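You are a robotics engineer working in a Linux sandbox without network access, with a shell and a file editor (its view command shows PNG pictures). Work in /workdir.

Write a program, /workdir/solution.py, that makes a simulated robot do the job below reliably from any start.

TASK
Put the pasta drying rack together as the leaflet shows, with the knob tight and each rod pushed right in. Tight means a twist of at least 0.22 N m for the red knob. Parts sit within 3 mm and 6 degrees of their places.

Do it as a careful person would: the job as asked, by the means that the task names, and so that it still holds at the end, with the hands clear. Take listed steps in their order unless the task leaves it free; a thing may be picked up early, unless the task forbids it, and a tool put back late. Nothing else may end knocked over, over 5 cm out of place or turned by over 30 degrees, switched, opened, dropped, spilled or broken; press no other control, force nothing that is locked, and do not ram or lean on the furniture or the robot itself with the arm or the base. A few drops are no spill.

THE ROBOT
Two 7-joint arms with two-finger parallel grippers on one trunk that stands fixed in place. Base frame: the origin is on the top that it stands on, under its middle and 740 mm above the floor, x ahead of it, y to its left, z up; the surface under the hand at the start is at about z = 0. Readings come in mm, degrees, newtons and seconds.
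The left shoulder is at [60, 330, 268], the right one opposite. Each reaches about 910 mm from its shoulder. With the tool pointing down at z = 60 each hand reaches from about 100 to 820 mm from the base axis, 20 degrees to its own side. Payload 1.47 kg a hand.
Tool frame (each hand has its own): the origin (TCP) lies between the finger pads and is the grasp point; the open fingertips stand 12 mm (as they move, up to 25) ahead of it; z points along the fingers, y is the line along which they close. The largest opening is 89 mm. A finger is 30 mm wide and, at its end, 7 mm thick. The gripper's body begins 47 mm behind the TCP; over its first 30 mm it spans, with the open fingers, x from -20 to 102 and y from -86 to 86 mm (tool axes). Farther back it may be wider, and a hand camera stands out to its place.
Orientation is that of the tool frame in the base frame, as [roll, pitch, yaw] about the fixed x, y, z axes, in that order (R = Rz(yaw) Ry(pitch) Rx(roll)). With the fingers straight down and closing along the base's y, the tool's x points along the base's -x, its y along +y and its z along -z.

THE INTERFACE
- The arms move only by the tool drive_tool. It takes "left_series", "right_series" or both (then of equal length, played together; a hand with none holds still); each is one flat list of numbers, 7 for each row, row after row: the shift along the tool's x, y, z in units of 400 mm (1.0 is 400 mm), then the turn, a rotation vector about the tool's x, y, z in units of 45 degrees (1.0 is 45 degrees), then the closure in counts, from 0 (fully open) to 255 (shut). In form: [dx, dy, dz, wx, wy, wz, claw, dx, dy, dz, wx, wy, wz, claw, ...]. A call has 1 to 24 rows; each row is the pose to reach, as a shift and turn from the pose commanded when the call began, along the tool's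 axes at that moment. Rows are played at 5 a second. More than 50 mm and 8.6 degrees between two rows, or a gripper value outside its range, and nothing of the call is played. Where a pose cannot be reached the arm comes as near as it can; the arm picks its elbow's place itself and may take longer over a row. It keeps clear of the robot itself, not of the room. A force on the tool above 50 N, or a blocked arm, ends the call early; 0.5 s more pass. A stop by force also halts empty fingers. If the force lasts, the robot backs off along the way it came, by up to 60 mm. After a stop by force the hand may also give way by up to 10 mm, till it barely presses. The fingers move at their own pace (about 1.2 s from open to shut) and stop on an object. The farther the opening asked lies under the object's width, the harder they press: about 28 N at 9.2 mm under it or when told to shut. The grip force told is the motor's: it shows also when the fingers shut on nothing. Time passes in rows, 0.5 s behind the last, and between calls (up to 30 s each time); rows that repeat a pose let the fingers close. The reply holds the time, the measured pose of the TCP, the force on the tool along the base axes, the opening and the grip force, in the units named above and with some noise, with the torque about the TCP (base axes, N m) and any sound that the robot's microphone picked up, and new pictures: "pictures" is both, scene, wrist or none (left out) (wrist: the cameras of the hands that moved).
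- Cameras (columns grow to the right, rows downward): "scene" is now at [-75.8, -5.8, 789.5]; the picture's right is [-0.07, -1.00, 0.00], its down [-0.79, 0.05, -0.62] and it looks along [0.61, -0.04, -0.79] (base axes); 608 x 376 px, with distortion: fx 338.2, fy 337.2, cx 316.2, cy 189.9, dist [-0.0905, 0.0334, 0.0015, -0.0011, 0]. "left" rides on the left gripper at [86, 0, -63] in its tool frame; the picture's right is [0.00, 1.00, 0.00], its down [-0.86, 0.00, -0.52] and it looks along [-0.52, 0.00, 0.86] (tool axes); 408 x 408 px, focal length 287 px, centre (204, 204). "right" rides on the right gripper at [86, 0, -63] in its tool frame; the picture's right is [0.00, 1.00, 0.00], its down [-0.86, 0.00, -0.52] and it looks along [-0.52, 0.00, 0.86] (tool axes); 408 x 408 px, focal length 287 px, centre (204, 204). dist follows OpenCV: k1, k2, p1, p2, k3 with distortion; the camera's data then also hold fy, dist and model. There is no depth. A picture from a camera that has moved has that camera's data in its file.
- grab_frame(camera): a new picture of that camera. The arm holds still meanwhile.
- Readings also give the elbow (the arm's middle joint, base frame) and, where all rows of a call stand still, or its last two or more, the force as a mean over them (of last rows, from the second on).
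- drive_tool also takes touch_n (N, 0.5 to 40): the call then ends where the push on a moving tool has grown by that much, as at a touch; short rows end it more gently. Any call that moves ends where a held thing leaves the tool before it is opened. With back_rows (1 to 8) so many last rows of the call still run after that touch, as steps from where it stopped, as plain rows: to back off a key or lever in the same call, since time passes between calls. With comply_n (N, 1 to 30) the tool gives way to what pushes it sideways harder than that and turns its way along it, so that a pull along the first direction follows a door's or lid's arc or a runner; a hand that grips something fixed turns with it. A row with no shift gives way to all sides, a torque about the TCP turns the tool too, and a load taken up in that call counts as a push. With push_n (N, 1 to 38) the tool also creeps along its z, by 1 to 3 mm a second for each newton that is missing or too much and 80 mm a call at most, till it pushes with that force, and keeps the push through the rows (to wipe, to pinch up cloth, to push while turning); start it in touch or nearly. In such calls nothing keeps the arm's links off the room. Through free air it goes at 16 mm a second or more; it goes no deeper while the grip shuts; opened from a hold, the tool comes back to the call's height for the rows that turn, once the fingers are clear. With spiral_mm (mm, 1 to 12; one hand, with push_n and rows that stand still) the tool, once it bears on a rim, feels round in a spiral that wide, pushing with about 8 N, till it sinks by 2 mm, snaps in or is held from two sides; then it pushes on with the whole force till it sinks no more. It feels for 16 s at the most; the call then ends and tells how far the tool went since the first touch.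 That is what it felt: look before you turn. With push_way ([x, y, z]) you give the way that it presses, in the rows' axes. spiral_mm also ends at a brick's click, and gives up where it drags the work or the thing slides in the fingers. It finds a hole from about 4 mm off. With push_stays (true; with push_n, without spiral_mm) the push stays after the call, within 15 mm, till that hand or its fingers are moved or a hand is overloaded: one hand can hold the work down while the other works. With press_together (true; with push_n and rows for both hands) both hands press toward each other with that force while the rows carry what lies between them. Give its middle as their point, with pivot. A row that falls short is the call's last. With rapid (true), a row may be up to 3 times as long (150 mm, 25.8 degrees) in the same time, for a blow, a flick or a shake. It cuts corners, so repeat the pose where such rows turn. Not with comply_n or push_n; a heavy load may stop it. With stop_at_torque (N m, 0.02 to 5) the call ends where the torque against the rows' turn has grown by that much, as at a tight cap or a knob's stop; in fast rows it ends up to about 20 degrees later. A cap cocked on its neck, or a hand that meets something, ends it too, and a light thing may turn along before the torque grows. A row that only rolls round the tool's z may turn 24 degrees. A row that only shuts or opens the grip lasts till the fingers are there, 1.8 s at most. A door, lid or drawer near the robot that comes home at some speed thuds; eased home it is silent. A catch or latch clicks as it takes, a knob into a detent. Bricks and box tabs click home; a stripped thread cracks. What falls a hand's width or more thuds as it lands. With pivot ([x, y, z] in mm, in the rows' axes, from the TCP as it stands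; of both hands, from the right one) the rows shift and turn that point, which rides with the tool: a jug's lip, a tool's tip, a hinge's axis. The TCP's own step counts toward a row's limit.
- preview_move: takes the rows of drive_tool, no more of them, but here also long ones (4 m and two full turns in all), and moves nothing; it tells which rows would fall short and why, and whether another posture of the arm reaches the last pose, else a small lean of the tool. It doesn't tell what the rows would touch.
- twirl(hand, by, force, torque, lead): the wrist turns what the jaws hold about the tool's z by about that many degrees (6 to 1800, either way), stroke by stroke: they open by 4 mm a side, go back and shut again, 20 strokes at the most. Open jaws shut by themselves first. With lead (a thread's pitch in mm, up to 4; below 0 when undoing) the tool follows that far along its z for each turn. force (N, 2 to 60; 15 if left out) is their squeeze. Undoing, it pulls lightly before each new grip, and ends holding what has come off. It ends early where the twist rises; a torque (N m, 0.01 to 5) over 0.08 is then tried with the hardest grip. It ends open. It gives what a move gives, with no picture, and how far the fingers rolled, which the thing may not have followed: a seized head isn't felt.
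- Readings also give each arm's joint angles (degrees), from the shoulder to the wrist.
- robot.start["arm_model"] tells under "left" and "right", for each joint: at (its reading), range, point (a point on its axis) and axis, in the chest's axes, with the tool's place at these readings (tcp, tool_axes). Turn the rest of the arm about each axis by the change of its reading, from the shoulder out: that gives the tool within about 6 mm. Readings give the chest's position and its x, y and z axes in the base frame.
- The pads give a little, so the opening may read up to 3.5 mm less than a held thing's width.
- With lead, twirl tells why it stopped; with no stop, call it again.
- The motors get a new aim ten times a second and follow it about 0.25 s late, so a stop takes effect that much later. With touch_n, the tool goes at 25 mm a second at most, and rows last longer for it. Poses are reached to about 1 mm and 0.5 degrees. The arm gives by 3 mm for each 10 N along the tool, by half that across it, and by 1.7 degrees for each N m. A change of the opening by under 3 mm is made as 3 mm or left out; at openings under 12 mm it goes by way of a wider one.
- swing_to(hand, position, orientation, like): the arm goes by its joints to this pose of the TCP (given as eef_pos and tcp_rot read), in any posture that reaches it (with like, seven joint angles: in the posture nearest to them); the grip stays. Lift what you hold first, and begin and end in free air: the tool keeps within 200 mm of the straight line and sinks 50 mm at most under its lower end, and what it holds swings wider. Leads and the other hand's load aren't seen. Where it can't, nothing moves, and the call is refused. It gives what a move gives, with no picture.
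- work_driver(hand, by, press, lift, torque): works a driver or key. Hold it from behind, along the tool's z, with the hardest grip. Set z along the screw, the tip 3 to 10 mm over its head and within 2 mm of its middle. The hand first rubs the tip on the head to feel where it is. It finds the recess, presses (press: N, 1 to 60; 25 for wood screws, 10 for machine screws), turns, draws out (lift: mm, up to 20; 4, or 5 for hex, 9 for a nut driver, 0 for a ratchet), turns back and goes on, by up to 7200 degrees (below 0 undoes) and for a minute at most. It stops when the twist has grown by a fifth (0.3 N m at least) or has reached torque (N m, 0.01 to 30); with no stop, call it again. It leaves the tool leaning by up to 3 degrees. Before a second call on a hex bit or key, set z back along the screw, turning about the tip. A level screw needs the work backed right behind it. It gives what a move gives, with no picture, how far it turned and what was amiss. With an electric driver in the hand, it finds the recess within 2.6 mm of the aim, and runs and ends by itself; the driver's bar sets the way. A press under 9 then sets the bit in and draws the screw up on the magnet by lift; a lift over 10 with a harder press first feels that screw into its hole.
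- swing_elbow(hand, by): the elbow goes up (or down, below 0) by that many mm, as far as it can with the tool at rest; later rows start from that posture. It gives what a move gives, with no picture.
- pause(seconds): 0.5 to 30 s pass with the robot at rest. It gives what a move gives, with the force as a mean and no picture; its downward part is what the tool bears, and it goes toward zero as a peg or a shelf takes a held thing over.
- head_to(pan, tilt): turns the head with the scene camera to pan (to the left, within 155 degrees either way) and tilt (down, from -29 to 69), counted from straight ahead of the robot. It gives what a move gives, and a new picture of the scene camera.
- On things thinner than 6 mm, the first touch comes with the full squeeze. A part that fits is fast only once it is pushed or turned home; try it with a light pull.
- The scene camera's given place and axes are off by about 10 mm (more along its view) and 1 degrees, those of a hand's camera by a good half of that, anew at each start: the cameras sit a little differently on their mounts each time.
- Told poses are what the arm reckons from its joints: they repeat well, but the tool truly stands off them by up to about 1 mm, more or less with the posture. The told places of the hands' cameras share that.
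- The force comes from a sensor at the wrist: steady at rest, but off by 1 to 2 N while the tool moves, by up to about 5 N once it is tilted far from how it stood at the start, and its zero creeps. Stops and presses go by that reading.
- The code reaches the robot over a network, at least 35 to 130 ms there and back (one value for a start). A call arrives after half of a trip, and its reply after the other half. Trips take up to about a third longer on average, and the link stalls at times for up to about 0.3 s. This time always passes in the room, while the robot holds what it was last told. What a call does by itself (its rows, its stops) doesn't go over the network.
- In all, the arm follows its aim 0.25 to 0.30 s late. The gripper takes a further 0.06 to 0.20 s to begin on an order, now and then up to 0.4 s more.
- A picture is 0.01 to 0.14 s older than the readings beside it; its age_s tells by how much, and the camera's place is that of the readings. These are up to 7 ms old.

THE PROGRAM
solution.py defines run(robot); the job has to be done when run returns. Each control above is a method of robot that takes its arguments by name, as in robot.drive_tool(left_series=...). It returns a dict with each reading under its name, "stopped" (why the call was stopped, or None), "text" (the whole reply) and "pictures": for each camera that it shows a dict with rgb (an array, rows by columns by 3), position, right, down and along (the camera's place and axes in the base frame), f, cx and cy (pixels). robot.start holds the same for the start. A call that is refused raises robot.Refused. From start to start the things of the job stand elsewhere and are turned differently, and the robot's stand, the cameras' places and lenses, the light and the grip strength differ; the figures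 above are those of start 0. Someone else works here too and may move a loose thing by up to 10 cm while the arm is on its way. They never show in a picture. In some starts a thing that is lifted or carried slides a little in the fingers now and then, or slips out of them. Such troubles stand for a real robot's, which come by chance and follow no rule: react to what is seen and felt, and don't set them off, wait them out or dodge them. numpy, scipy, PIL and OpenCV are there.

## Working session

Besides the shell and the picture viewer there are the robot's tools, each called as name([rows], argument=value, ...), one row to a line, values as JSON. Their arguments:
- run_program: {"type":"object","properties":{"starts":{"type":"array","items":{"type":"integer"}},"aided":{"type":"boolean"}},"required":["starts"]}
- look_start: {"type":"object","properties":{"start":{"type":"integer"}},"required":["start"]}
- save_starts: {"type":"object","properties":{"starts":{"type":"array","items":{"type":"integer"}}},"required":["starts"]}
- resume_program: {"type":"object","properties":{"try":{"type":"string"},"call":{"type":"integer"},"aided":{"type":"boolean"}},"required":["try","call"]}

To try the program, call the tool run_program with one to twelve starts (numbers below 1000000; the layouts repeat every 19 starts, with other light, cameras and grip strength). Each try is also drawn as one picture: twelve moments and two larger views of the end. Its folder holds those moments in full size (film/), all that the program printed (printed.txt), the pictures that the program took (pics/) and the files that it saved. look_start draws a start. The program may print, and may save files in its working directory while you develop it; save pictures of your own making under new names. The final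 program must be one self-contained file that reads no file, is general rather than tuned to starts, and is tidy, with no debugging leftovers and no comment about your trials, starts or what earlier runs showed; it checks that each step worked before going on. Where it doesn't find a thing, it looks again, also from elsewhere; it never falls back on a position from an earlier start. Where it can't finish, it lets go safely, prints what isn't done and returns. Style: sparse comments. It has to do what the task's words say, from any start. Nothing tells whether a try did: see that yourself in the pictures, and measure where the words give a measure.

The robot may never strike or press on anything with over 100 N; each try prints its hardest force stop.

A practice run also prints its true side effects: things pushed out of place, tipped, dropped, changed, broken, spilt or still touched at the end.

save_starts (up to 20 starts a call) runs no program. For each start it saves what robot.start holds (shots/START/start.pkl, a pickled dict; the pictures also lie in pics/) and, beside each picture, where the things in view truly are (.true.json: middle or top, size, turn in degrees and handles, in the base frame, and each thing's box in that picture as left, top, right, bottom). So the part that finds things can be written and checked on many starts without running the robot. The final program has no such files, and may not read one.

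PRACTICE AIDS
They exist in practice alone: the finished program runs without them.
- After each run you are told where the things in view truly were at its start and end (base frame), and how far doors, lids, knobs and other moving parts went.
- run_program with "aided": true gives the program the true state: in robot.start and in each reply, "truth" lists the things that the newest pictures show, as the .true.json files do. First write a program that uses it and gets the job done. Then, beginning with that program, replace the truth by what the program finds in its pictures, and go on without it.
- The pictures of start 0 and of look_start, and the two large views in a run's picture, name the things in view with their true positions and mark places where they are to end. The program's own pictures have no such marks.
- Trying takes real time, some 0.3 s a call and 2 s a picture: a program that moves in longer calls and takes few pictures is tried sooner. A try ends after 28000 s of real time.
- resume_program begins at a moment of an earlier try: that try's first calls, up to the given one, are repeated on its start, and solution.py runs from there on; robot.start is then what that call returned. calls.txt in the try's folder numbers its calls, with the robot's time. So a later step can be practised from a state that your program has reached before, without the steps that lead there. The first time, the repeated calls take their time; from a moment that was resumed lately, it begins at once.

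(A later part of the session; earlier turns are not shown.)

run_program(starts=[96,97,98,99,100,101,102,103,104,105,106,127])

```text
start 96: the program ran to its end; ended at 1526 s after 751 calls; force stops 0; side effects: none; picture: runs/056_start96/film.png
truly, at the start (base frame, mm): notched foot middle [556.0, 123.0, 12.0], turned 179.0 degrees; arched foot middle [388.0, -280.0, 22.0], turned 90.0 degrees; rack post middle [464.0, -261.0, 35.0], turned -180.0 degrees; pale hub middle [539.0, -394.0, 29.0], turned -5.0 degrees; drying rod middle [660.0, 313.0, 27.0], turned 2.0 degrees; drying rod middle [622.0, 312.0, 27.0], turned 2.0 degrees; drying rod middle [584.0, 310.0, 27.0], turned 2.0 degrees; drying rod middle [546.0, 309.0, 27.0], turned 2.0 degrees; red collar middle [490.0, -86.0, 18.0], turned -114.0 degrees; dark hub middle [553.0, -275.0, 29.0], turned 90.0 degrees; drying rod middle [508.0, 307.0, 27.0], turned 2.0 degrees; drying rod middle [470.0, 306.0, 27.0], turned 2.0 degrees; drying rod middle [432.0, 305.0, 27.0], turned 2.0 degrees; drying rod middle [394.0, 303.0, 27.0], turned 2.0 degrees; brass washer middle [638.0, -320.0, 19.0], turned 90.0 degrees; red knob middle [659.0, -193.0, 26.0], turned 0.0 degrees
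truly, at the end (base frame, mm): notched foot middle [478.0, 39.0, 12.0], turned 134.0 degrees; arched foot middle [478.0, 39.0, 12.0], turned -136.0 degrees; rack post middle [477.0, 39.0, 135.0], turned 132.0 degrees; pale hub middle [477.0, 39.0, 180.0], turned 44.0 degrees; drying rod middle [541.0, 102.0, 172.0], turned -47.0 degrees; drying rod middle [413.0, -24.0, 172.0], turned -44.0 degrees; drying rod middle [415.0, 103.0, 172.0], turned -134.0 degrees; drying rod middle [540.0, -26.0, 172.0], turned -136.0 degrees; red collar middle [477.0, 39.0, 207.0], turned 134.0 degrees; dark hub middle [477.0, 39.0, 234.0], turned 134.0 degrees; drying rod middle [479.0, 128.0, 225.0], turned -173.0 degrees; drying rod middle [476.0, -51.0, 226.0], turned 1.0 degrees; drying rod middle [388.0, 41.0, 225.0], turned -89.0 degrees; drying rod middle [567.0, 36.0, 226.0], turned -97.0 degrees; brass washer middle [477.0, 39.0, 254.0], turned -170.0 degrees; red knob middle [477.0, 39.0, 271.0], turned -43.0 degrees
The rack is together, with the knob tight and all eight rods pushed in.

start 97: the program ran to its end; ended at 1903 s after 1057 calls; force stops 0; side effects: none; picture: runs/056_start97/film.png
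truly, at the start (base frame, mm): notched foot middle [548.0, 67.0, 12.0], turned -8.0 degrees; arched foot middle [388.0, -280.0, 22.0], turned 90.0 degrees; rack post middle [464.0, -261.0, 35.0], turned -180.0 degrees; pale hub middle [553.0, -385.0, 29.0], turned 90.0 degrees; drying rod middle [654.0, 342.0, 27.0], turned 7.0 degrees; drying rod middle [616.0, 337.0, 27.0], turned 7.0 degrees; drying rod middle [578.0, 333.0, 27.0], turned 7.0 degrees; drying rod middle [541.0, 329.0, 27.0], turned 7.0 degrees; red collar middle [656.0, -388.0, 18.0], turned 136.0 degrees; dark hub middle [553.0, -275.0, 29.0], turned 90.0 degrees; drying rod middle [503.0, 324.0, 27.0], turned 7.0 degrees; drying rod middle [465.0, 320.0, 27.0], turned 7.0 degrees; drying rod middle [428.0, 315.0, 27.0], turned 7.0 degrees; drying rod middle [390.0, 311.0, 27.0], turned 7.0 degrees; brass washer middle [638.0, -320.0, 19.0], turned 90.0 degrees; red knob middle [663.0, -199.0, 26.0], turned -129.0 degrees
truly, at the end (base frame, mm): notched foot middle [474.0, 33.0, 12.0], turned -46.0 degrees; arched foot middle [474.0, 33.0, 12.0], turned -136.0 degrees; rack post middle [474.0, 33.0, 135.0], turned 133.0 degrees; pale hub middle [474.0, 33.0, 180.0], turned 135.0 degrees; drying rod middle [537.0, 97.0, 172.0], turned -47.0 degrees; drying rod middle [410.0, -30.0, 172.0], turned -44.0 degrees; drying rod middle [411.0, 97.0, 172.0], turned -134.0 degrees; drying rod middle [537.0, -31.0, 172.0], turned -135.0 degrees; dark hub middle [474.0, 33.0, 234.0], turned 134.0 degrees; drying rod middle [476.0, 122.0, 225.0], turned -173.0 degrees; drying rod middle [472.0, -57.0, 225.0], turned -1.0 degrees; drying rod middle [384.0, 35.0, 225.0], turned -90.0 degrees; drying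 rod middle [563.0, 31.0, 226.0], turned -99.0 degrees; brass washer middle [474.0, 33.0, 254.0], turned 45.0 degrees; red knob middle [474.0, 33.0, 271.0], turned -172.0 degrees; rod board middle [517.0, 366.0, 14.0], turned 97.0 degrees
The rack is together, with the knob tight and all eight rods pushed in.

start 98: the program ran to its end; ended at 1463 s after 715 calls; force stops 0; side effects: none; picture: runs/056_start98/film.png
truly, at the start (base frame, mm): notched foot middle [485.0, 21.0, 12.0], turned 163.0 degrees; arched foot middle [388.0, -280.0, 22.0], turned 90.0 degrees; rack post middle [464.0, -261.0, 35.0], turned -180.0 degrees; pale hub middle [570.0, -401.0, 29.0], turned 85.0 degrees; drying rod middle [645.0, 297.0, 27.0], turned 2.0 degrees; drying rod middle [607.0, 296.0, 27.0], turned 2.0 degrees; drying rod middle [569.0, 295.0, 27.0], turned 2.0 degrees; drying rod middle [531.0, 293.0, 27.0], turned 2.0 degrees; red collar middle [390.0, -102.0, 18.0], turned -63.0 degrees; dark hub middle [553.0, -275.0, 29.0], turned 90.0 degrees; drying rod middle [493.0, 292.0, 27.0], turned 2.0 degrees; drying rod middle [455.0, 291.0, 27.0], turned 2.0 degrees; drying rod middle [417.0, 290.0, 27.0], turned 2.0 degrees; drying rod middle [379.0, 288.0, 27.0], turned 2.0 degrees; brass washer middle [638.0, -320.0, 19.0], turned 90.0 degrees; red knob middle [660.0, -198.0, 26.0], turned -36.0 degrees
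truly, at the end (base frame, mm): notched foot middle [487.0, 33.0, 12.0], turned 137.0 degrees; arched foot middle [487.0, 33.0, 12.0], turned -133.0 degrees; rack post middle [487.0, 33.0, 135.0], turned 137.0 degrees; pale hub middle [487.0, 34.0, 180.0], turned 139.0 degrees; drying rod middle [545.0, 102.0, 171.0], turned -42.0 degrees; drying rod middle [427.0, -34.0, 172.0], turned -40.0 degrees; drying rod middle [419.0, 93.0, 172.0], turned -129.0 degrees; drying rod middle [555.0, -25.0, 172.0], turned -131.0 degrees; dark hub middle [487.0, 34.0, 234.0], turned 138.0 degrees; drying rod middle [482.0, 123.0, 226.0], turned -169.0 degrees; drying rod middle [491.0, -56.0, 225.0], turned 3.0 degrees; drying rod middle [397.0, 30.0, 225.0], turned -86.0 degrees; drying rod middle [576.0, 38.0, 225.0], turned -95.0 degrees; brass washer middle [487.0, 34.0, 254.0], turned 138.0 degrees; red knob middle [487.0, 33.0, 271.0], turned -130.0 degrees; rod board middle [510.0, 333.0, 14.0], turned 92.0 degrees
The rack is together, with the knob tight and all eight rods pushed in.

start 99: the program ran to its end; ended at 1502 s after 753 calls; force stops 0; side effects: none; picture: runs/056_start99/film.png
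truly, at the start (base frame, mm): notched foot middle [518.0, -67.0, 12.0], turned 143.0 degrees; arched foot middle [388.0, -380.0, 22.0], turned 90.0 degrees; rack post middle [464.0, -361.0, 35.0], turned -180.0 degrees; pale hub middle [583.0, -546.0, 27.0], turned 100.0 degrees; drying rod middle [632.0, 209.0, 27.0], turned -2.0 degrees; drying rod middle [594.0, 211.0, 27.0], turned -2.0 degrees; drying rod middle [556.0, 212.0, 27.0], turned -2.0 degrees; drying rod middle [518.0, 213.0, 27.0], turned -2.0 degrees; red collar middle [524.0, -188.0, 18.0], turned 87.0 degrees; dark hub middle [553.0, -375.0, 29.0], turned 90.0 degrees; drying rod middle [480.0, 214.0, 27.0], turned -2.0 degrees; drying rod middle [442.0, 216.0, 27.0], turned -2.0 degrees; drying rod middle [404.0, 217.0, 27.0], turned -2.0 degrees; drying rod middle [366.0, 218.0, 27.0], turned -2.0 degrees; brass washer middle [638.0, -420.0, 19.0], turned 90.0 degrees; red knob middle [633.0, -295.0, 26.0], turned -48.0 degrees
truly, at the end (base frame, mm): notched foot middle [487.0, -38.0, 12.0], turned 129.0 degrees; arched foot middle [487.0, -38.0, 12.0], turned 39.0 degrees; rack post middle [486.0, -38.0, 135.0], turned 129.0 degrees; pale hub middle [486.0, -38.0, 180.0], turned 130.0 degrees; drying rod middle [554.0, 21.0, 172.0], turned -51.0 degrees; drying rod middle [418.0, -97.0, 172.0], turned -41.0 degrees; drying rod middle [428.0, 30.0, 172.0], turned -137.0 degrees; drying rod middle [545.0, -106.0, 172.0], turned -139.0 degrees; dark hub middle [486.0, -38.0, 234.0], turned 130.0 degrees; drying rod middle [495.0, 51.0, 225.0], turned -14.0 degrees; drying rod middle [479.0, -128.0, 225.0], turned -2.0 degrees; drying rod middle [397.0, -30.0, 226.0], turned -94.0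 degrees; drying rod middle [575.0, -47.0, 226.0], turned -98.0 degrees; brass washer middle [486.0, -38.0, 254.0], turned 41.0 degrees; red knob middle [486.0, -38.0, 271.0], turned -64.0 degrees; rod board middle [500.0, 254.0, 14.0], turned 88.0 degrees
The rack is together, with the knob tight and all eight rods pushed in.

start 100: the program ran to its end; ended at 1574 s after 764 calls; force stops 0; side effects: none; picture: runs/056_start100/film.png
truly, at the start (base frame, mm): notched foot middle [562.0, 13.0, 12.0], turned -14.0 degrees; arched foot middle [388.0, -280.0, 22.0], turned 90.0 degrees; rack post middle [464.0, -261.0, 35.0], turned -180.0 degrees; pale hub middle [580.0, -431.0, 29.0], turned 29.0 degrees; drying rod middle [645.0, 265.0, 27.0], turned 4.0 degrees; drying rod middle [607.0, 262.0, 27.0], turned 4.0 degrees; drying rod middle [569.0, 259.0, 27.0], turned 4.0 degrees; drying rod middle [532.0, 256.0, 27.0], turned 4.0 degrees; red collar middle [537.0, -130.0, 18.0], turned 155.0 degrees; dark hub middle [553.0, -275.0, 29.0], turned 90.0 degrees; drying rod middle [494.0, 253.0, 27.0], turned 4.0 degrees; drying rod middle [456.0, 251.0, 27.0], turned 4.0 degrees; drying rod middle [418.0, 248.0, 27.0], turned 4.0 degrees; drying rod middle [380.0, 245.0, 27.0], turned 4.0 degrees; brass washer middle [638.0, -320.0, 19.0], turned 90.0 degrees; red knob middle [651.0, -240.0, 26.0], turned -31.0 degrees
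truly, at the end (base frame, mm): notched foot middle [507.0, 16.0, 12.0], turned -43.0 degrees; arched foot middle [507.0, 16.0, 12.0], turned -133.0 degrees; rack post middle [507.0, 16.0, 135.0], turned 136.0 degrees; pale hub middle [507.0, 16.0, 180.0], turned 48.0 degrees; drying rod middle [567.0, 82.0, 172.0], turned -44.0 degrees; drying rod middle [447.0, -51.0, 172.0], turned -34.0 degrees; drying rod middle [441.0, 77.0, 172.0], turned -131.0 degrees; drying rod middle [573.0, -45.0, 172.0], turned -134.0 degrees; red collar middle [507.0, 16.0, 207.0], turned 136.0 degrees; dark hub middle [507.0, 16.0, 234.0], turned 137.0 degrees; drying rod middle [506.0, 105.0, 225.0], turned -171.0 degrees; drying rod middle [508.0, -74.0, 226.0], turned 1.0 degrees; drying rod middle [417.0, 15.0, 225.0], turned -87.0 degrees; drying rod middle [597.0, 18.0, 226.0], turned -91.0 degrees; brass washer middle [507.0, 16.0, 254.0], turned 109.0 degrees; red knob middle [507.0, 16.0, 271.0], turned -66.0 degrees
The rack is together, with the knob tight and all eight rods pushed in.

start 101: the program ran to its end; ended at 1741 s after 837 calls; force stops 0; side effects: none; picture: runs/056_start101/film.png
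truly, at the start (base frame, mm): notched foot middle [481.0, 16.0, 12.0], turned 34.0 degrees; arched foot middle [388.0, -280.0, 22.0], turned 90.0 degrees; rack post middle [464.0, -261.0, 35.0], turned -180.0 degrees; pale hub middle [553.0, -385.0, 29.0], turned 90.0 degrees; drying rod middle [632.0, 329.0, 27.0], turned 1.0 degrees; drying rod middle [594.0, 328.0, 27.0], turned 1.0 degrees; drying rod middle [556.0, 327.0, 27.0], turned 1.0 degrees; drying rod middle [518.0, 326.0, 27.0], turned 1.0 degrees; red collar middle [633.0, -90.0, 18.0], turned -114.0 degrees; dark hub middle [553.0, -275.0, 29.0], turned 90.0 degrees; drying rod middle [480.0, 326.0, 27.0], turned 1.0 degrees; drying rod middle [442.0, 325.0, 27.0], turned 1.0 degrees; drying rod middle [404.0, 324.0, 27.0], turned 1.0 degrees; drying rod middle [366.0, 323.0, 27.0], turned 1.0 degrees; brass washer middle [638.0, -320.0, 19.0], turned 90.0 degrees; red knob middle [667.0, -259.0, 26.0], turned -95.0 degrees
truly, at the end (base frame, mm): notched foot middle [478.0, 34.0, 12.0], turned 43.0 degrees; arched foot middle [478.0, 34.0, 12.0], turned -46.0 degrees; rack post middle [478.0, 34.0, 135.0], turned 133.0 degrees; pale hub middle [478.0, 34.0, 180.0], turned 135.0 degrees; drying rod middle [542.0, 97.0, 171.0], turned -54.0 degrees; drying rod middle [413.0, -28.0, 172.0], turned -44.0 degrees; drying rod middle [415.0, 99.0, 172.0], turned -134.0 degrees; drying rod middle [541.0, -29.0, 172.0], turned -143.0 degrees; red collar middle [478.0, 34.0, 207.0], turned -46.0 degrees; dark hub middle [478.0, 34.0, 234.0], turned 134.0 degrees; drying rod middle [481.0, 124.0, 225.0], turned -174.0 degrees; drying rod middle [476.0, -55.0, 225.0], turned 1.0 degrees; drying rod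 middle [388.0, 37.0, 225.0], turned -90.0 degrees; drying rod middle [567.0, 32.0, 225.0], turned -100.0 degrees; brass washer middle [478.0, 35.0, 254.0], turned -166.0 degrees; red knob middle [478.0, 34.0, 271.0], turned 165.0 degrees
The rack is together, with the knob tight and all eight rods pushed in.

start 102: the program ran to its end; ended at 1569 s after 801 calls; force stops 0; side effects: none; picture: runs/056_start102/film.png
truly, at the start (base frame, mm): notched foot middle [449.0, 36.0, 12.0], turned 137.0 degrees; arched foot middle [389.0, -284.0, 22.0], turned 91.0 degrees; rack post middle [464.0, -265.0, 35.0], turned -179.0 degrees; pale hub middle [555.0, -387.0, 29.0], turned 91.0 degrees; drying rod middle [642.0, 316.0, 27.0], turned 0.0 degrees; drying rod middle [604.0, 316.0, 27.0], turned 0.0 degrees; drying rod middle [566.0, 316.0, 27.0], turned 0.0 degrees; drying rod middle [528.0, 316.0, 27.0], turned 0.0 degrees; red collar middle [669.0, -420.0, 18.0], turned 137.0 degrees; dark hub middle [554.0, -277.0, 29.0], turned 91.0 degrees; drying rod middle [490.0, 316.0, 27.0], turned 0.0 degrees; drying rod middle [452.0, 316.0, 27.0], turned 0.0 degrees; drying rod middle [414.0, 316.0, 27.0], turned 0.0 degrees; drying rod middle [376.0, 316.0, 27.0], turned 0.0 degrees; brass washer middle [639.0, -322.0, 19.0], turned 91.0 degrees; red knob middle [638.0, -232.0, 26.0], turned 91.0 degrees
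truly, at the end (base frame, mm): notched foot middle [469.0, 49.0, 12.0], turned 133.0 degrees; arched foot middle [469.0, 48.0, 12.0], turned -137.0 degrees; rack post middle [468.0, 49.0, 135.0], turned 133.0 degrees; pale hub middle [468.0, 49.0, 180.0], turned 135.0 degrees; drying rod middle [532.0, 112.0, 172.0], turned -47.0 degrees; drying rod middle [404.0, -14.0, 172.0], turned -43.0 degrees; drying rod middle [405.0, 113.0, 171.0], turned -134.0 degrees; drying rod middle [531.0, -15.0, 172.0], turned -136.0 degrees; red collar middle [468.0, 49.0, 207.0], turned 45.0 degrees; dark hub middle [468.0, 49.0, 234.0], turned 135.0 degrees; drying rod middle [470.0, 138.0, 225.0], turned -173.0 degrees; drying rod middle [468.0, -41.0, 225.0], turned 2.0 degrees; drying rod middle [379.0, 49.0, 226.0], turned -82.0 degrees; drying rod middle [558.0, 48.0, 225.0], turned 90.0 degrees; brass washer middle [469.0, 48.0, 254.0], turned 135.0 degrees; red knob middle [468.0, 49.0, 271.0], turned -45.0 degrees
The rack is together, with the knob tight and all eight rods pushed in.

start 103: the program ran to its end; ended at 1565 s after 789 calls; force stops 0; side effects: none; picture: runs/056_start103/film.png
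truly, at the start (base frame, mm): notched foot middle [574.0, -59.0, 12.0], turned -7.0 degrees; arched foot middle [388.0, -380.0, 22.0], turned 90.0 degrees; rack post middle [464.0, -361.0, 35.0], turned -180.0 degrees; pale hub middle [556.0, -544.0, 27.0], turned 138.0 degrees; drying rod middle [642.0, 168.0, 27.0], turned 2.0 degrees; drying rod middle [604.0, 167.0, 27.0], turned 2.0 degrees; drying rod middle [566.0, 165.0, 27.0], turned 2.0 degrees; drying rod middle [528.0, 164.0, 27.0], turned 2.0 degrees; red collar middle [557.0, -210.0, 18.0], turned -154.0 degrees; dark hub middle [553.0, -375.0, 29.0], turned 90.0 degrees; drying rod middle [490.0, 163.0, 27.0], turned 2.0 degrees; drying rod middle [453.0, 161.0, 27.0], turned 2.0 degrees; drying rod middle [415.0, 160.0, 27.0], turned 2.0 degrees; drying rod middle [377.0, 159.0, 27.0], turned 2.0 degrees; brass washer middle [638.0, -420.0, 19.0], turned 90.0 degrees; red knob middle [667.0, -360.0, 26.0], turned 147.0 degrees
truly, at the end (base frame, mm): notched foot middle [518.0, -79.0, 12.0], turned 47.0 degrees; arched foot middle [518.0, -79.0, 12.0], turned 137.0 degrees; rack post middle [518.0, -79.0, 135.0], turned 135.0 degrees; pale hub middle [518.0, -79.0, 180.0], turned 136.0 degrees; drying rod middle [580.0, -14.0, 172.0], turned -46.0 degrees; drying rod middle [456.0, -143.0, 172.0], turned -36.0 degrees; drying rod middle [454.0, -16.0, 172.0], turned -132.0 degrees; drying rod middle [518.0, 11.0, 225.0], turned -172.0 degrees; dark hub middle [518.0, -79.0, 234.0], turned 136.0 degrees; drying rod middle [520.0, -168.0, 225.0], turned 3.0 degrees; drying rod middle [428.0, -79.0, 225.0], turned -88.0 degrees; drying rod middle [608.0, -76.0, 226.0], turned -89.0 degrees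; drying rod middle [582.0, -142.0, 172.0], turned 46.0 degrees; brass washer middle [518.0, -79.0, 254.0], turned 107.0 degrees; red knob middle [518.0, -79.0, 271.0], turned 70.0 degrees
The rack is together, with the knob tight and all eight rods pushed in.

start 104: the program ran to its end; ended at 1532 s after 738 calls; force stops 0; side effects: none; picture: runs/056_start104/film.png
truly, at the start (base frame, mm): notched foot middle [538.0, 7.0, 12.0], turned 152.0 degrees; arched foot middle [388.0, -280.0, 22.0], turned 90.0 degrees; rack post middle [464.0, -261.0, 35.0], turned -180.0 degrees; pale hub middle [558.0, -402.0, 29.0], turned -99.0 degrees; drying rod middle [643.0, 295.0, 27.0], turned -3.0 degrees; drying rod middle [605.0, 296.0, 27.0], turned -3.0 degrees; drying rod middle [567.0, 298.0, 27.0], turned -3.0 degrees; drying rod middle [529.0, 300.0, 27.0], turned -3.0 degrees; red collar middle [683.0, -125.0, 16.0], turned -99.0 degrees; dark hub middle [553.0, -275.0, 29.0], turned 90.0 degrees; drying rod middle [491.0, 302.0, 27.0], turned -3.0 degrees; drying rod middle [453.0, 303.0, 27.0], turned -3.0 degrees; drying rod middle [415.0, 305.0, 27.0], turned -3.0 degrees; drying rod middle [377.0, 307.0, 27.0], turned -3.0 degrees; brass washer middle [638.0, -320.0, 19.0], turned 90.0 degrees; red knob middle [642.0, -259.0, 26.0], turned 39.0 degrees
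truly, at the end (base frame, mm): notched foot middle [483.0, 36.0, 12.0], turned 135.0 degrees; arched foot middle [483.0, 36.0, 12.0], turned -135.0 degrees; rack post middle [483.0, 35.0, 135.0], turned 135.0 degrees; pale hub middle [484.0, 35.0, 180.0], turned -45.0 degrees; drying rod middle [420.0, 98.0, 172.0], turned -132.0 degrees; drying rod middle [547.0, -27.0, 172.0], turned -137.0 degrees; drying rod middle [420.0, -28.0, 172.0], turned -43.0 degrees; drying rod middle [547.0, 99.0, 172.0], turned -53.0 degrees; dark hub middle [483.0, 35.0, 234.0], turned 135.0 degrees; drying rod middle [484.0, 125.0, 226.0], turned -172.0 degrees; drying rod middle [483.0, -54.0, 225.0], turned 0.0 degrees; drying rod middle [394.0, 36.0, 225.0], turned -83.0 degrees; drying rod middle [573.0, 35.0, 226.0], turned -96.0 degrees; brass washer middle [483.0, 35.0, 254.0], turned 108.0 degrees; red knob middle [483.0, 36.0, 271.0], turned -33.0 degrees; rod board middle [511.0, 341.0, 14.0], turned 87.0 degrees
The rack is together, with the knob tight and all eight rods pushed in.

start 105: the program ran to its end; ended at 1542 s after 771 calls; force stops 0; side effects: none; picture: runs/056_start105/film.png
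truly, at the start (base frame, mm): notched foot middle [483.0, 89.0, 12.0], turned -170.0 degrees; arched foot middle [388.0, -280.0, 22.0], turned 90.0 degrees; rack post middle [464.0, -261.0, 35.0], turned -180.0 degrees; pale hub middle [539.0, -422.0, 29.0], turned 75.0 degrees; drying rod middle [643.0, 337.0, 27.0], turned 1.0 degrees; drying rod middle [605.0, 336.0, 27.0], turned 1.0 degrees; drying rod middle [567.0, 336.0, 27.0], turned 1.0 degrees; drying rod middle [529.0, 335.0, 27.0], turned 1.0 degrees; red collar middle [557.0, -93.0, 18.0], turned -153.0 degrees; dark hub middle [553.0, -275.0, 29.0], turned 90.0 degrees; drying rod middle [491.0, 334.0, 27.0], turned 1.0 degrees; drying rod middle [453.0, 334.0, 27.0], turned 1.0 degrees; drying rod middle [415.0, 333.0, 27.0], turned 1.0 degrees; drying rod middle [377.0, 332.0, 27.0], turned 1.0 degrees; brass washer middle [638.0, -320.0, 19.0], turned 90.0 degrees; red knob middle [638.0, -230.0, 26.0], turned 90.0 degrees
truly, at the end (base frame, mm): notched foot middle [472.0, 48.0, 12.0], turned 145.0 degrees; arched foot middle [472.0, 48.0, 12.0], turned -125.0 degrees; rack post middle [472.0, 49.0, 135.0], turned 145.0 degrees; pale hub middle [472.0, 49.0, 180.0], turned 146.0 degrees; drying rod middle [397.0, 98.0, 172.0], turned -115.0 degrees; drying rod middle [547.0, -1.0, 171.0], turned -126.0 degrees; drying rod middle [423.0, -26.0, 172.0], turned -25.0 degrees; drying rod middle [523.0, 123.0, 172.0], turned -43.0 degrees; dark hub middle [472.0, 49.0, 234.0], turned 55.0 degrees; drying rod middle [560.0, 65.0, 225.0], turned -87.0 degrees; drying rod middle [384.0, 32.0, 225.0], turned -71.0 degrees; drying rod middle [457.0, 137.0, 225.0], turned -162.0 degrees; drying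 rod middle [488.0, -40.0, 226.0], turned 12.0 degrees; brass washer middle [472.0, 49.0, 254.0], turned 56.0 degrees; red knob middle [472.0, 49.0, 271.0], turned 87.0 degrees; rod board middle [509.0, 375.0, 14.0], turned 91.0 degrees
The rack is together, with the knob tight and all eight rods pushed in.

start 106: the program ran to its end; ended at 1635 s after 761 calls; force stops 0; side effects: none; picture: runs/056_start106/film.png
truly, at the start (base frame, mm): notched foot middle [450.0, 103.0, 12.0], turned -153.0 degrees; arched foot middle [388.0, -180.0, 22.0], turned 90.0 degrees; rack post middle [464.0, -161.0, 35.0], turned -180.0 degrees; pale hub middle [552.0, -340.0, 28.0], turned 108.0 degrees; drying rod middle [630.0, 416.0, 27.0], turned -1.0 degrees; drying rod middle [592.0, 417.0, 27.0], turned -1.0 degrees; drying rod middle [554.0, 417.0, 27.0], turned -1.0 degrees; drying rod middle [516.0, 417.0, 27.0], turned -1.0 degrees; red collar middle [574.0, -21.0, 18.0], turned 1.0 degrees; dark hub middle [553.0, -175.0, 29.0], turned 90.0 degrees; drying rod middle [478.0, 418.0, 27.0], turned -1.0 degrees; drying rod middle [440.0, 418.0, 27.0], turned -1.0 degrees; drying rod middle [402.0, 418.0, 27.0], turned -1.0 degrees; drying rod middle [364.0, 419.0, 27.0], turned -1.0 degrees; brass washer middle [638.0, -220.0, 19.0], turned 90.0 degrees; red knob middle [638.0, -130.0, 26.0], turned 90.0 degrees
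truly, at the end (base frame, mm): notched foot middle [473.0, 134.0, 12.0], turned -137.0 degrees; arched foot middle [473.0, 134.0, 12.0], turned -47.0 degrees; rack post middle [473.0, 134.0, 135.0], turned 132.0 degrees; pale hub middle [473.0, 134.0, 180.0], turned 134.0 degrees; drying rod middle [538.0, 196.0, 172.0], turned -48.0 degrees; drying rod middle [408.0, 71.0, 172.0], turned -38.0 degrees; drying rod middle [411.0, 199.0, 172.0], turned -134.0 degrees; drying rod middle [536.0, 68.0, 171.0], turned -138.0 degrees; dark hub middle [473.0, 134.0, 234.0], turned 43.0 degrees; drying rod middle [563.0, 130.0, 225.0], turned 95.0 degrees; drying rod middle [384.0, 136.0, 225.0], turned 80.0 degrees; drying rod middle [477.0, 223.0, 225.0], turned -175.0 degrees; drying rod middle [471.0, 44.0, 225.0], turned 0.0 degrees; brass washer middle [473.0, 134.0, 254.0], turned -137.0 degrees; red knob middle [473.0, 134.0, 271.0], turned 47.0 degrees; rod board middle [496.0, 457.0, 14.0], turned 89.0 degrees
The rack is together, with the knob tight and all eight rods pushed in.

start 127: the program ran to its end; ended at 1525 s after 735 calls; force stops 0; side effects: none; picture: runs/056_start127/film.png
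truly, at the start (base frame, mm): notched foot middle [465.0, -29.0, 12.0], turned -112.0 degrees; arched foot middle [614.0, -348.0, 22.0], turned 135.0 degrees; rack post middle [654.0, -281.0, 35.0], turned -135.0 degrees; pale hub middle [875.0, -304.0, 29.0], turned 1.0 degrees; drying rod middle [381.0, 229.0, 27.0], turned 45.0 degrees; drying rod middle [354.0, 202.0, 27.0], turned 45.0 degrees; drying rod middle [327.0, 175.0, 27.0], turned 45.0 degrees; drying rod middle [300.0, 148.0, 27.0], turned 45.0 degrees; red collar middle [686.0, -3.0, 14.0], turned -87.0 degrees; dark hub middle [727.0, -228.0, 29.0], turned 135.0 degrees; drying rod middle [273.0, 122.0, 27.0], turned 45.0 degrees; drying rod middle [246.0, 95.0, 27.0], turned 45.0 degrees; drying rod middle [219.0, 68.0, 27.0], turned 45.0 degrees; drying rod middle [192.0, 41.0, 27.0], turned 45.0 degrees; brass washer middle [819.0, -199.0, 19.0], turned 135.0 degrees; red knob middle [755.0, -136.0, 26.0], turned 135.0 degrees
truly, at the end (base frame, mm): notched foot middle [505.0, -2.0, 12.0], turned -92.0 degrees; arched foot middle [505.0, -2.0, 12.0], turned 179.0 degrees; rack post middle [505.0, -2.0, 135.0], turned 87.0 degrees; pale hub middle [505.0, -2.0, 180.0], turned 89.0 degrees; drying rod middle [508.0, 88.0, 172.0], turned -11.0 degrees; drying rod middle [415.0, 1.0, 172.0], turned -90.0 degrees; drying rod middle [595.0, -5.0, 172.0], turned -101.0 degrees; drying rod middle [445.0, 65.0, 225.0], turned -136.0 degrees; dark hub middle [505.0, -2.0, 234.0], turned 178.0 degrees; drying rod middle [439.0, -62.0, 226.0], turned -46.0 degrees; drying rod middle [571.0, 58.0, 226.0], turned -53.0 degrees; drying rod middle [565.0, -68.0, 225.0], turned 50.0 degrees; drying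 rod middle [502.0, -92.0, 172.0], turned 170.0 degrees; brass washer middle [505.0, -2.0, 254.0], turned -140.0 degrees; red knob middle [505.0, -2.0, 271.0], turned 141.0 degrees; pasta rack leaflet middle [227.0, -240.0, 133.0], turned 129.0 degrees
The rack is together, with the knob tight and all eight rods pushed in.
```

```bash
cd /workdir; for d in runs/056_*; do echo "== $d $(grep final $d/notes.txt | tail -1 | cut -c1-150)"; grep "MISHAP\|REFUSED\|find \|touched\|wide\|  ! " $d/notes.txt | cut -c1-170; done
```

```text
== runs/056_start100 [763 v221]  final proud [0.96 0.95 1.13 0.77 0.95 0.94 0.97 0.93] askew [ 0.74  0.42 -0.66 -0.   -0.78 -0.48 -0.71  0.08]
[310 v89]    ! twirl stopped: the twist at the wrist rose to the torque asked for
[312 v89]    ! drive_tool stopped in row 12 (right hand): the torque grew by the amount asked; the commanded pose is now the measured one
== runs/056_start101 [836 v241]  final proud [1.53 0.73 1.2  0.8  1.04 1.13 0.98 1.2 ] askew [-0.36 -0.81 -0.66  0.62 -0.75  0.7  -0.44 -0.42]
[159 v50] MISHAP Failed('the collar is not where it should be') | None | check_hold < act < _drop_act < play < drive < slide < slide_clear < carry_in < take < lower_on < 
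[170 v54] find collar at [ 557.45 -101.73    0.  ] 0.87 [562.18 -99.32   8.15] [ 0.02 -0.    1.  ]
[326 v96]    ! twirl stopped: the twist at the wrist rose to the torque asked for
[328 v96]    ! drive_tool stopped in row 15 (right hand): the torque grew by the amount asked; the commanded pose is now the measured one
[476 v144]    ! drive_tool stopped in row 5 (left hand): the held thing left the tool; the commanded pose is now the measured one
[476 v144] MISHAP Failed('the rod 4 is not where it should be') | stopped in row 5 (left hand): the held thing left the tool; the commanded pose is now the measured one |
[488 v148] find rod 4 at [517.16 326.26   0.  ] 0.82 [518.84 326.91  27.65] [-0.03  1.   -0.  ]
== runs/056_start102 [800 v241]  final proud [1.03 0.78 1.68 0.88 0.98 0.95 0.98 0.87] askew [ 0.37 -0.51 -0.83 -0.22 -0.83  0.81 -0.03 -0.05]
[160 v52]    ! drive_tool stopped in row 14 (right hand): the held thing left the tool; the commanded pose is now the measured one
[160 v52] MISHAP Failed('the collar is not where it should be') | stopped in row 14 (right hand): the held thing left the tool; the commanded pose is now the measured one
[170 v56] find collar at [ 491.92 -125.18    0.  ] 0.85 [ 510.71 -144.83    8.46] [ 0.03 -0.02  1.  ]
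[316 v98]    ! twirl stopped: the twist at the wrist rose to the torque asked for
[318 v98]    ! drive_tool stopped in row 14 (right hand): the torque grew by the amount asked; the commanded pose is now the measured one
[657 v207]    ! swing_to heard: thud, thud
[657 v207]    ! swing_to stopped (left hand): the held thing left the tool; the commanded pose is now the measured one
[657 v207] MISHAP Failed('the rod 8 is not where it should be') | stopped (left hand): the held thing left the tool; the commanded pose is now the measured one | check_ho
[667 v211] find rod 8 at [635.08 269.7    0.  ] 0.85 [596.08 295.05  27.54] [ 0.37  0.93 -0.  ]
== runs/056_start103 [788 v227]  final proud [1.03 0.96 1.35 0.93 0.92 0.99 0.95 0.85] askew [ 0.44  0.18 -0.8  -1.16 -0.92  0.64 -0.69  0.95]
[58 v22]    ! swing_to stopped (right hand): the held thing left the tool; the commanded pose is now the measured one
[58 v22] MISHAP Failed('the arched foot is not where it should be') | stopped (right hand): the held thing left the tool; the commanded pose is now the measured one | che
[70 v26] find arched foot at [ 422.84 -298.1     0.  ] 0.87 [ 400.76 -306.18    9.39] [0.01 0.   1.  ]
[328 v96]    ! twirl stopped: the twist at the wrist rose to the torque asked for
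[330 v96]    ! drive_tool stopped in row 13 (right hand): the torque grew by the amount asked; the commanded pose is now the measured one
== runs/056_start104 [736 v221]  final proud [0.81 0.9  1.51 0.91 1.04 1.15 1.15 0.79] askew [ 0.14  0.15 -1.03 -0.33 -0.54 -0.31 -0.67 -0.5 ]
[290 v87]    ! twirl stopped: the twist at the wrist rose to the torque asked for
[292 v87]    ! drive_tool stopped in row 13 (right hand): the torque grew by the amount asked; the commanded pose is now the measured one
[398 v122] REFUSED swing_to it found no way there; nothing moved
== runs/056_start105 [770 v220]  final proud [1.21 1.41 0.93 0.92 0.83 0.82 0.85 0.9 ] askew [ 1.2   0.28  0.71 -0.74  0.87  0.64 -0.82  0.19]
[305 v87]    ! twirl stopped: the twist at the wrist rose to the torque asked for
[307 v87]    ! drive_tool stopped in row 14 (right hand): the torque grew by the amount asked; the commanded pose is now the measured one
== runs/056_start106 [758 v222]  final proud [0.99 1.14 1.31 1.78 0.8  0.86 0.87 0.92] askew [ 0.09 -0.48 -0.67  0.09 -1.02  0.49 -0.8   0.5 ]
[294 v87]    ! twirl stopped: the twist at the wrist rose to the torque asked for
[296 v87]    ! drive_tool stopped in row 12 (left hand): the torque grew by the amount asked; the commanded pose is now the measured one
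[356 v108] REFUSED swing_to it found no way there; nothing moved
[447 v136] REFUSED swing_to it found no way there; nothing moved
== runs/056_start127 [733 v217]  final proud [0.86 0.92 0.87 1.11 1.02 1.01 0.86 0.94] askew [-0.25 -0.44 -0.48 -0.01 -1.07 -0.39 -0.38 -0.38]
[229 v69] REFUSED swing_to it found no way there; nothing moved
[307 v88]    ! twirl stopped: the twist at the wrist rose to the torque asked for
[309 v88]    ! drive_tool stopped in row 13 (right hand): the torque grew by the amount asked; the commanded pose is now the measured one
== runs/056_start96 [750 v216]  final proud [0.77 1.12 1.09 1.45 0.94 0.96 0.78 1.18] askew [ 0.48 -0.29 -0.28  0.01 -0.26  0.9  -0.37 -0.39]
[292 v87]    ! twirl stopped: the twist at the wrist rose to the torque asked for
[294 v87]    ! drive_tool stopped in row 12 (right hand): the torque grew by the amount asked; the commanded pose is now the measured one
== runs/056_start97 [1056 v257]  final proud [0.97 0.76 1.33 1.26 0.93 0.86 0.57 1.01] askew [ 0.88 -0.85 -1.06  0.38 -0.62 -0.56 -0.93 -0.94]
[246 v50] MISHAP Failed('the post does not go on') | None | lower_on < fit_part < build
[406 v69] MISHAP Failed('the post does not go on') | None | lower_on < fit_part < build
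[614 v127]    ! twirl stopped: the twist at the wrist rose to the torque asked for
[616 v127]    ! drive_tool stopped in row 17 (right hand): the torque grew by the amount asked; the commanded pose is now the measured one
== runs/056_start98 [714 v215]  final proud [0.75 1.34 1.56 1.56 0.87 1.18 1.15 0.71] askew [ 0.52 -1.16 -1.21  0.13 -0.37 -0.3  -1.   -0.33]
[285 v87]    ! twirl stopped: the twist at the wrist rose to the torque asked for
[287 v87]    ! drive_tool stopped in row 9 (right hand): the torque grew by the amount asked; the commanded pose is now the measured one
== runs/056_start99 [752 v228]  final proud [1.43 1.25 1.25 1.42 1.   0.94 1.32 0.94] askew [ 0.35  0.28 -0.84  0.31 -0.5   0.81 -0.48 -1.22]
[319 v95]    ! twirl stopped: the twist at the wrist rose to the torque asked for
[321 v95]    ! drive_tool stopped in row 15 (right hand): the torque grew by the amount asked; the commanded pose is now the measured one
```

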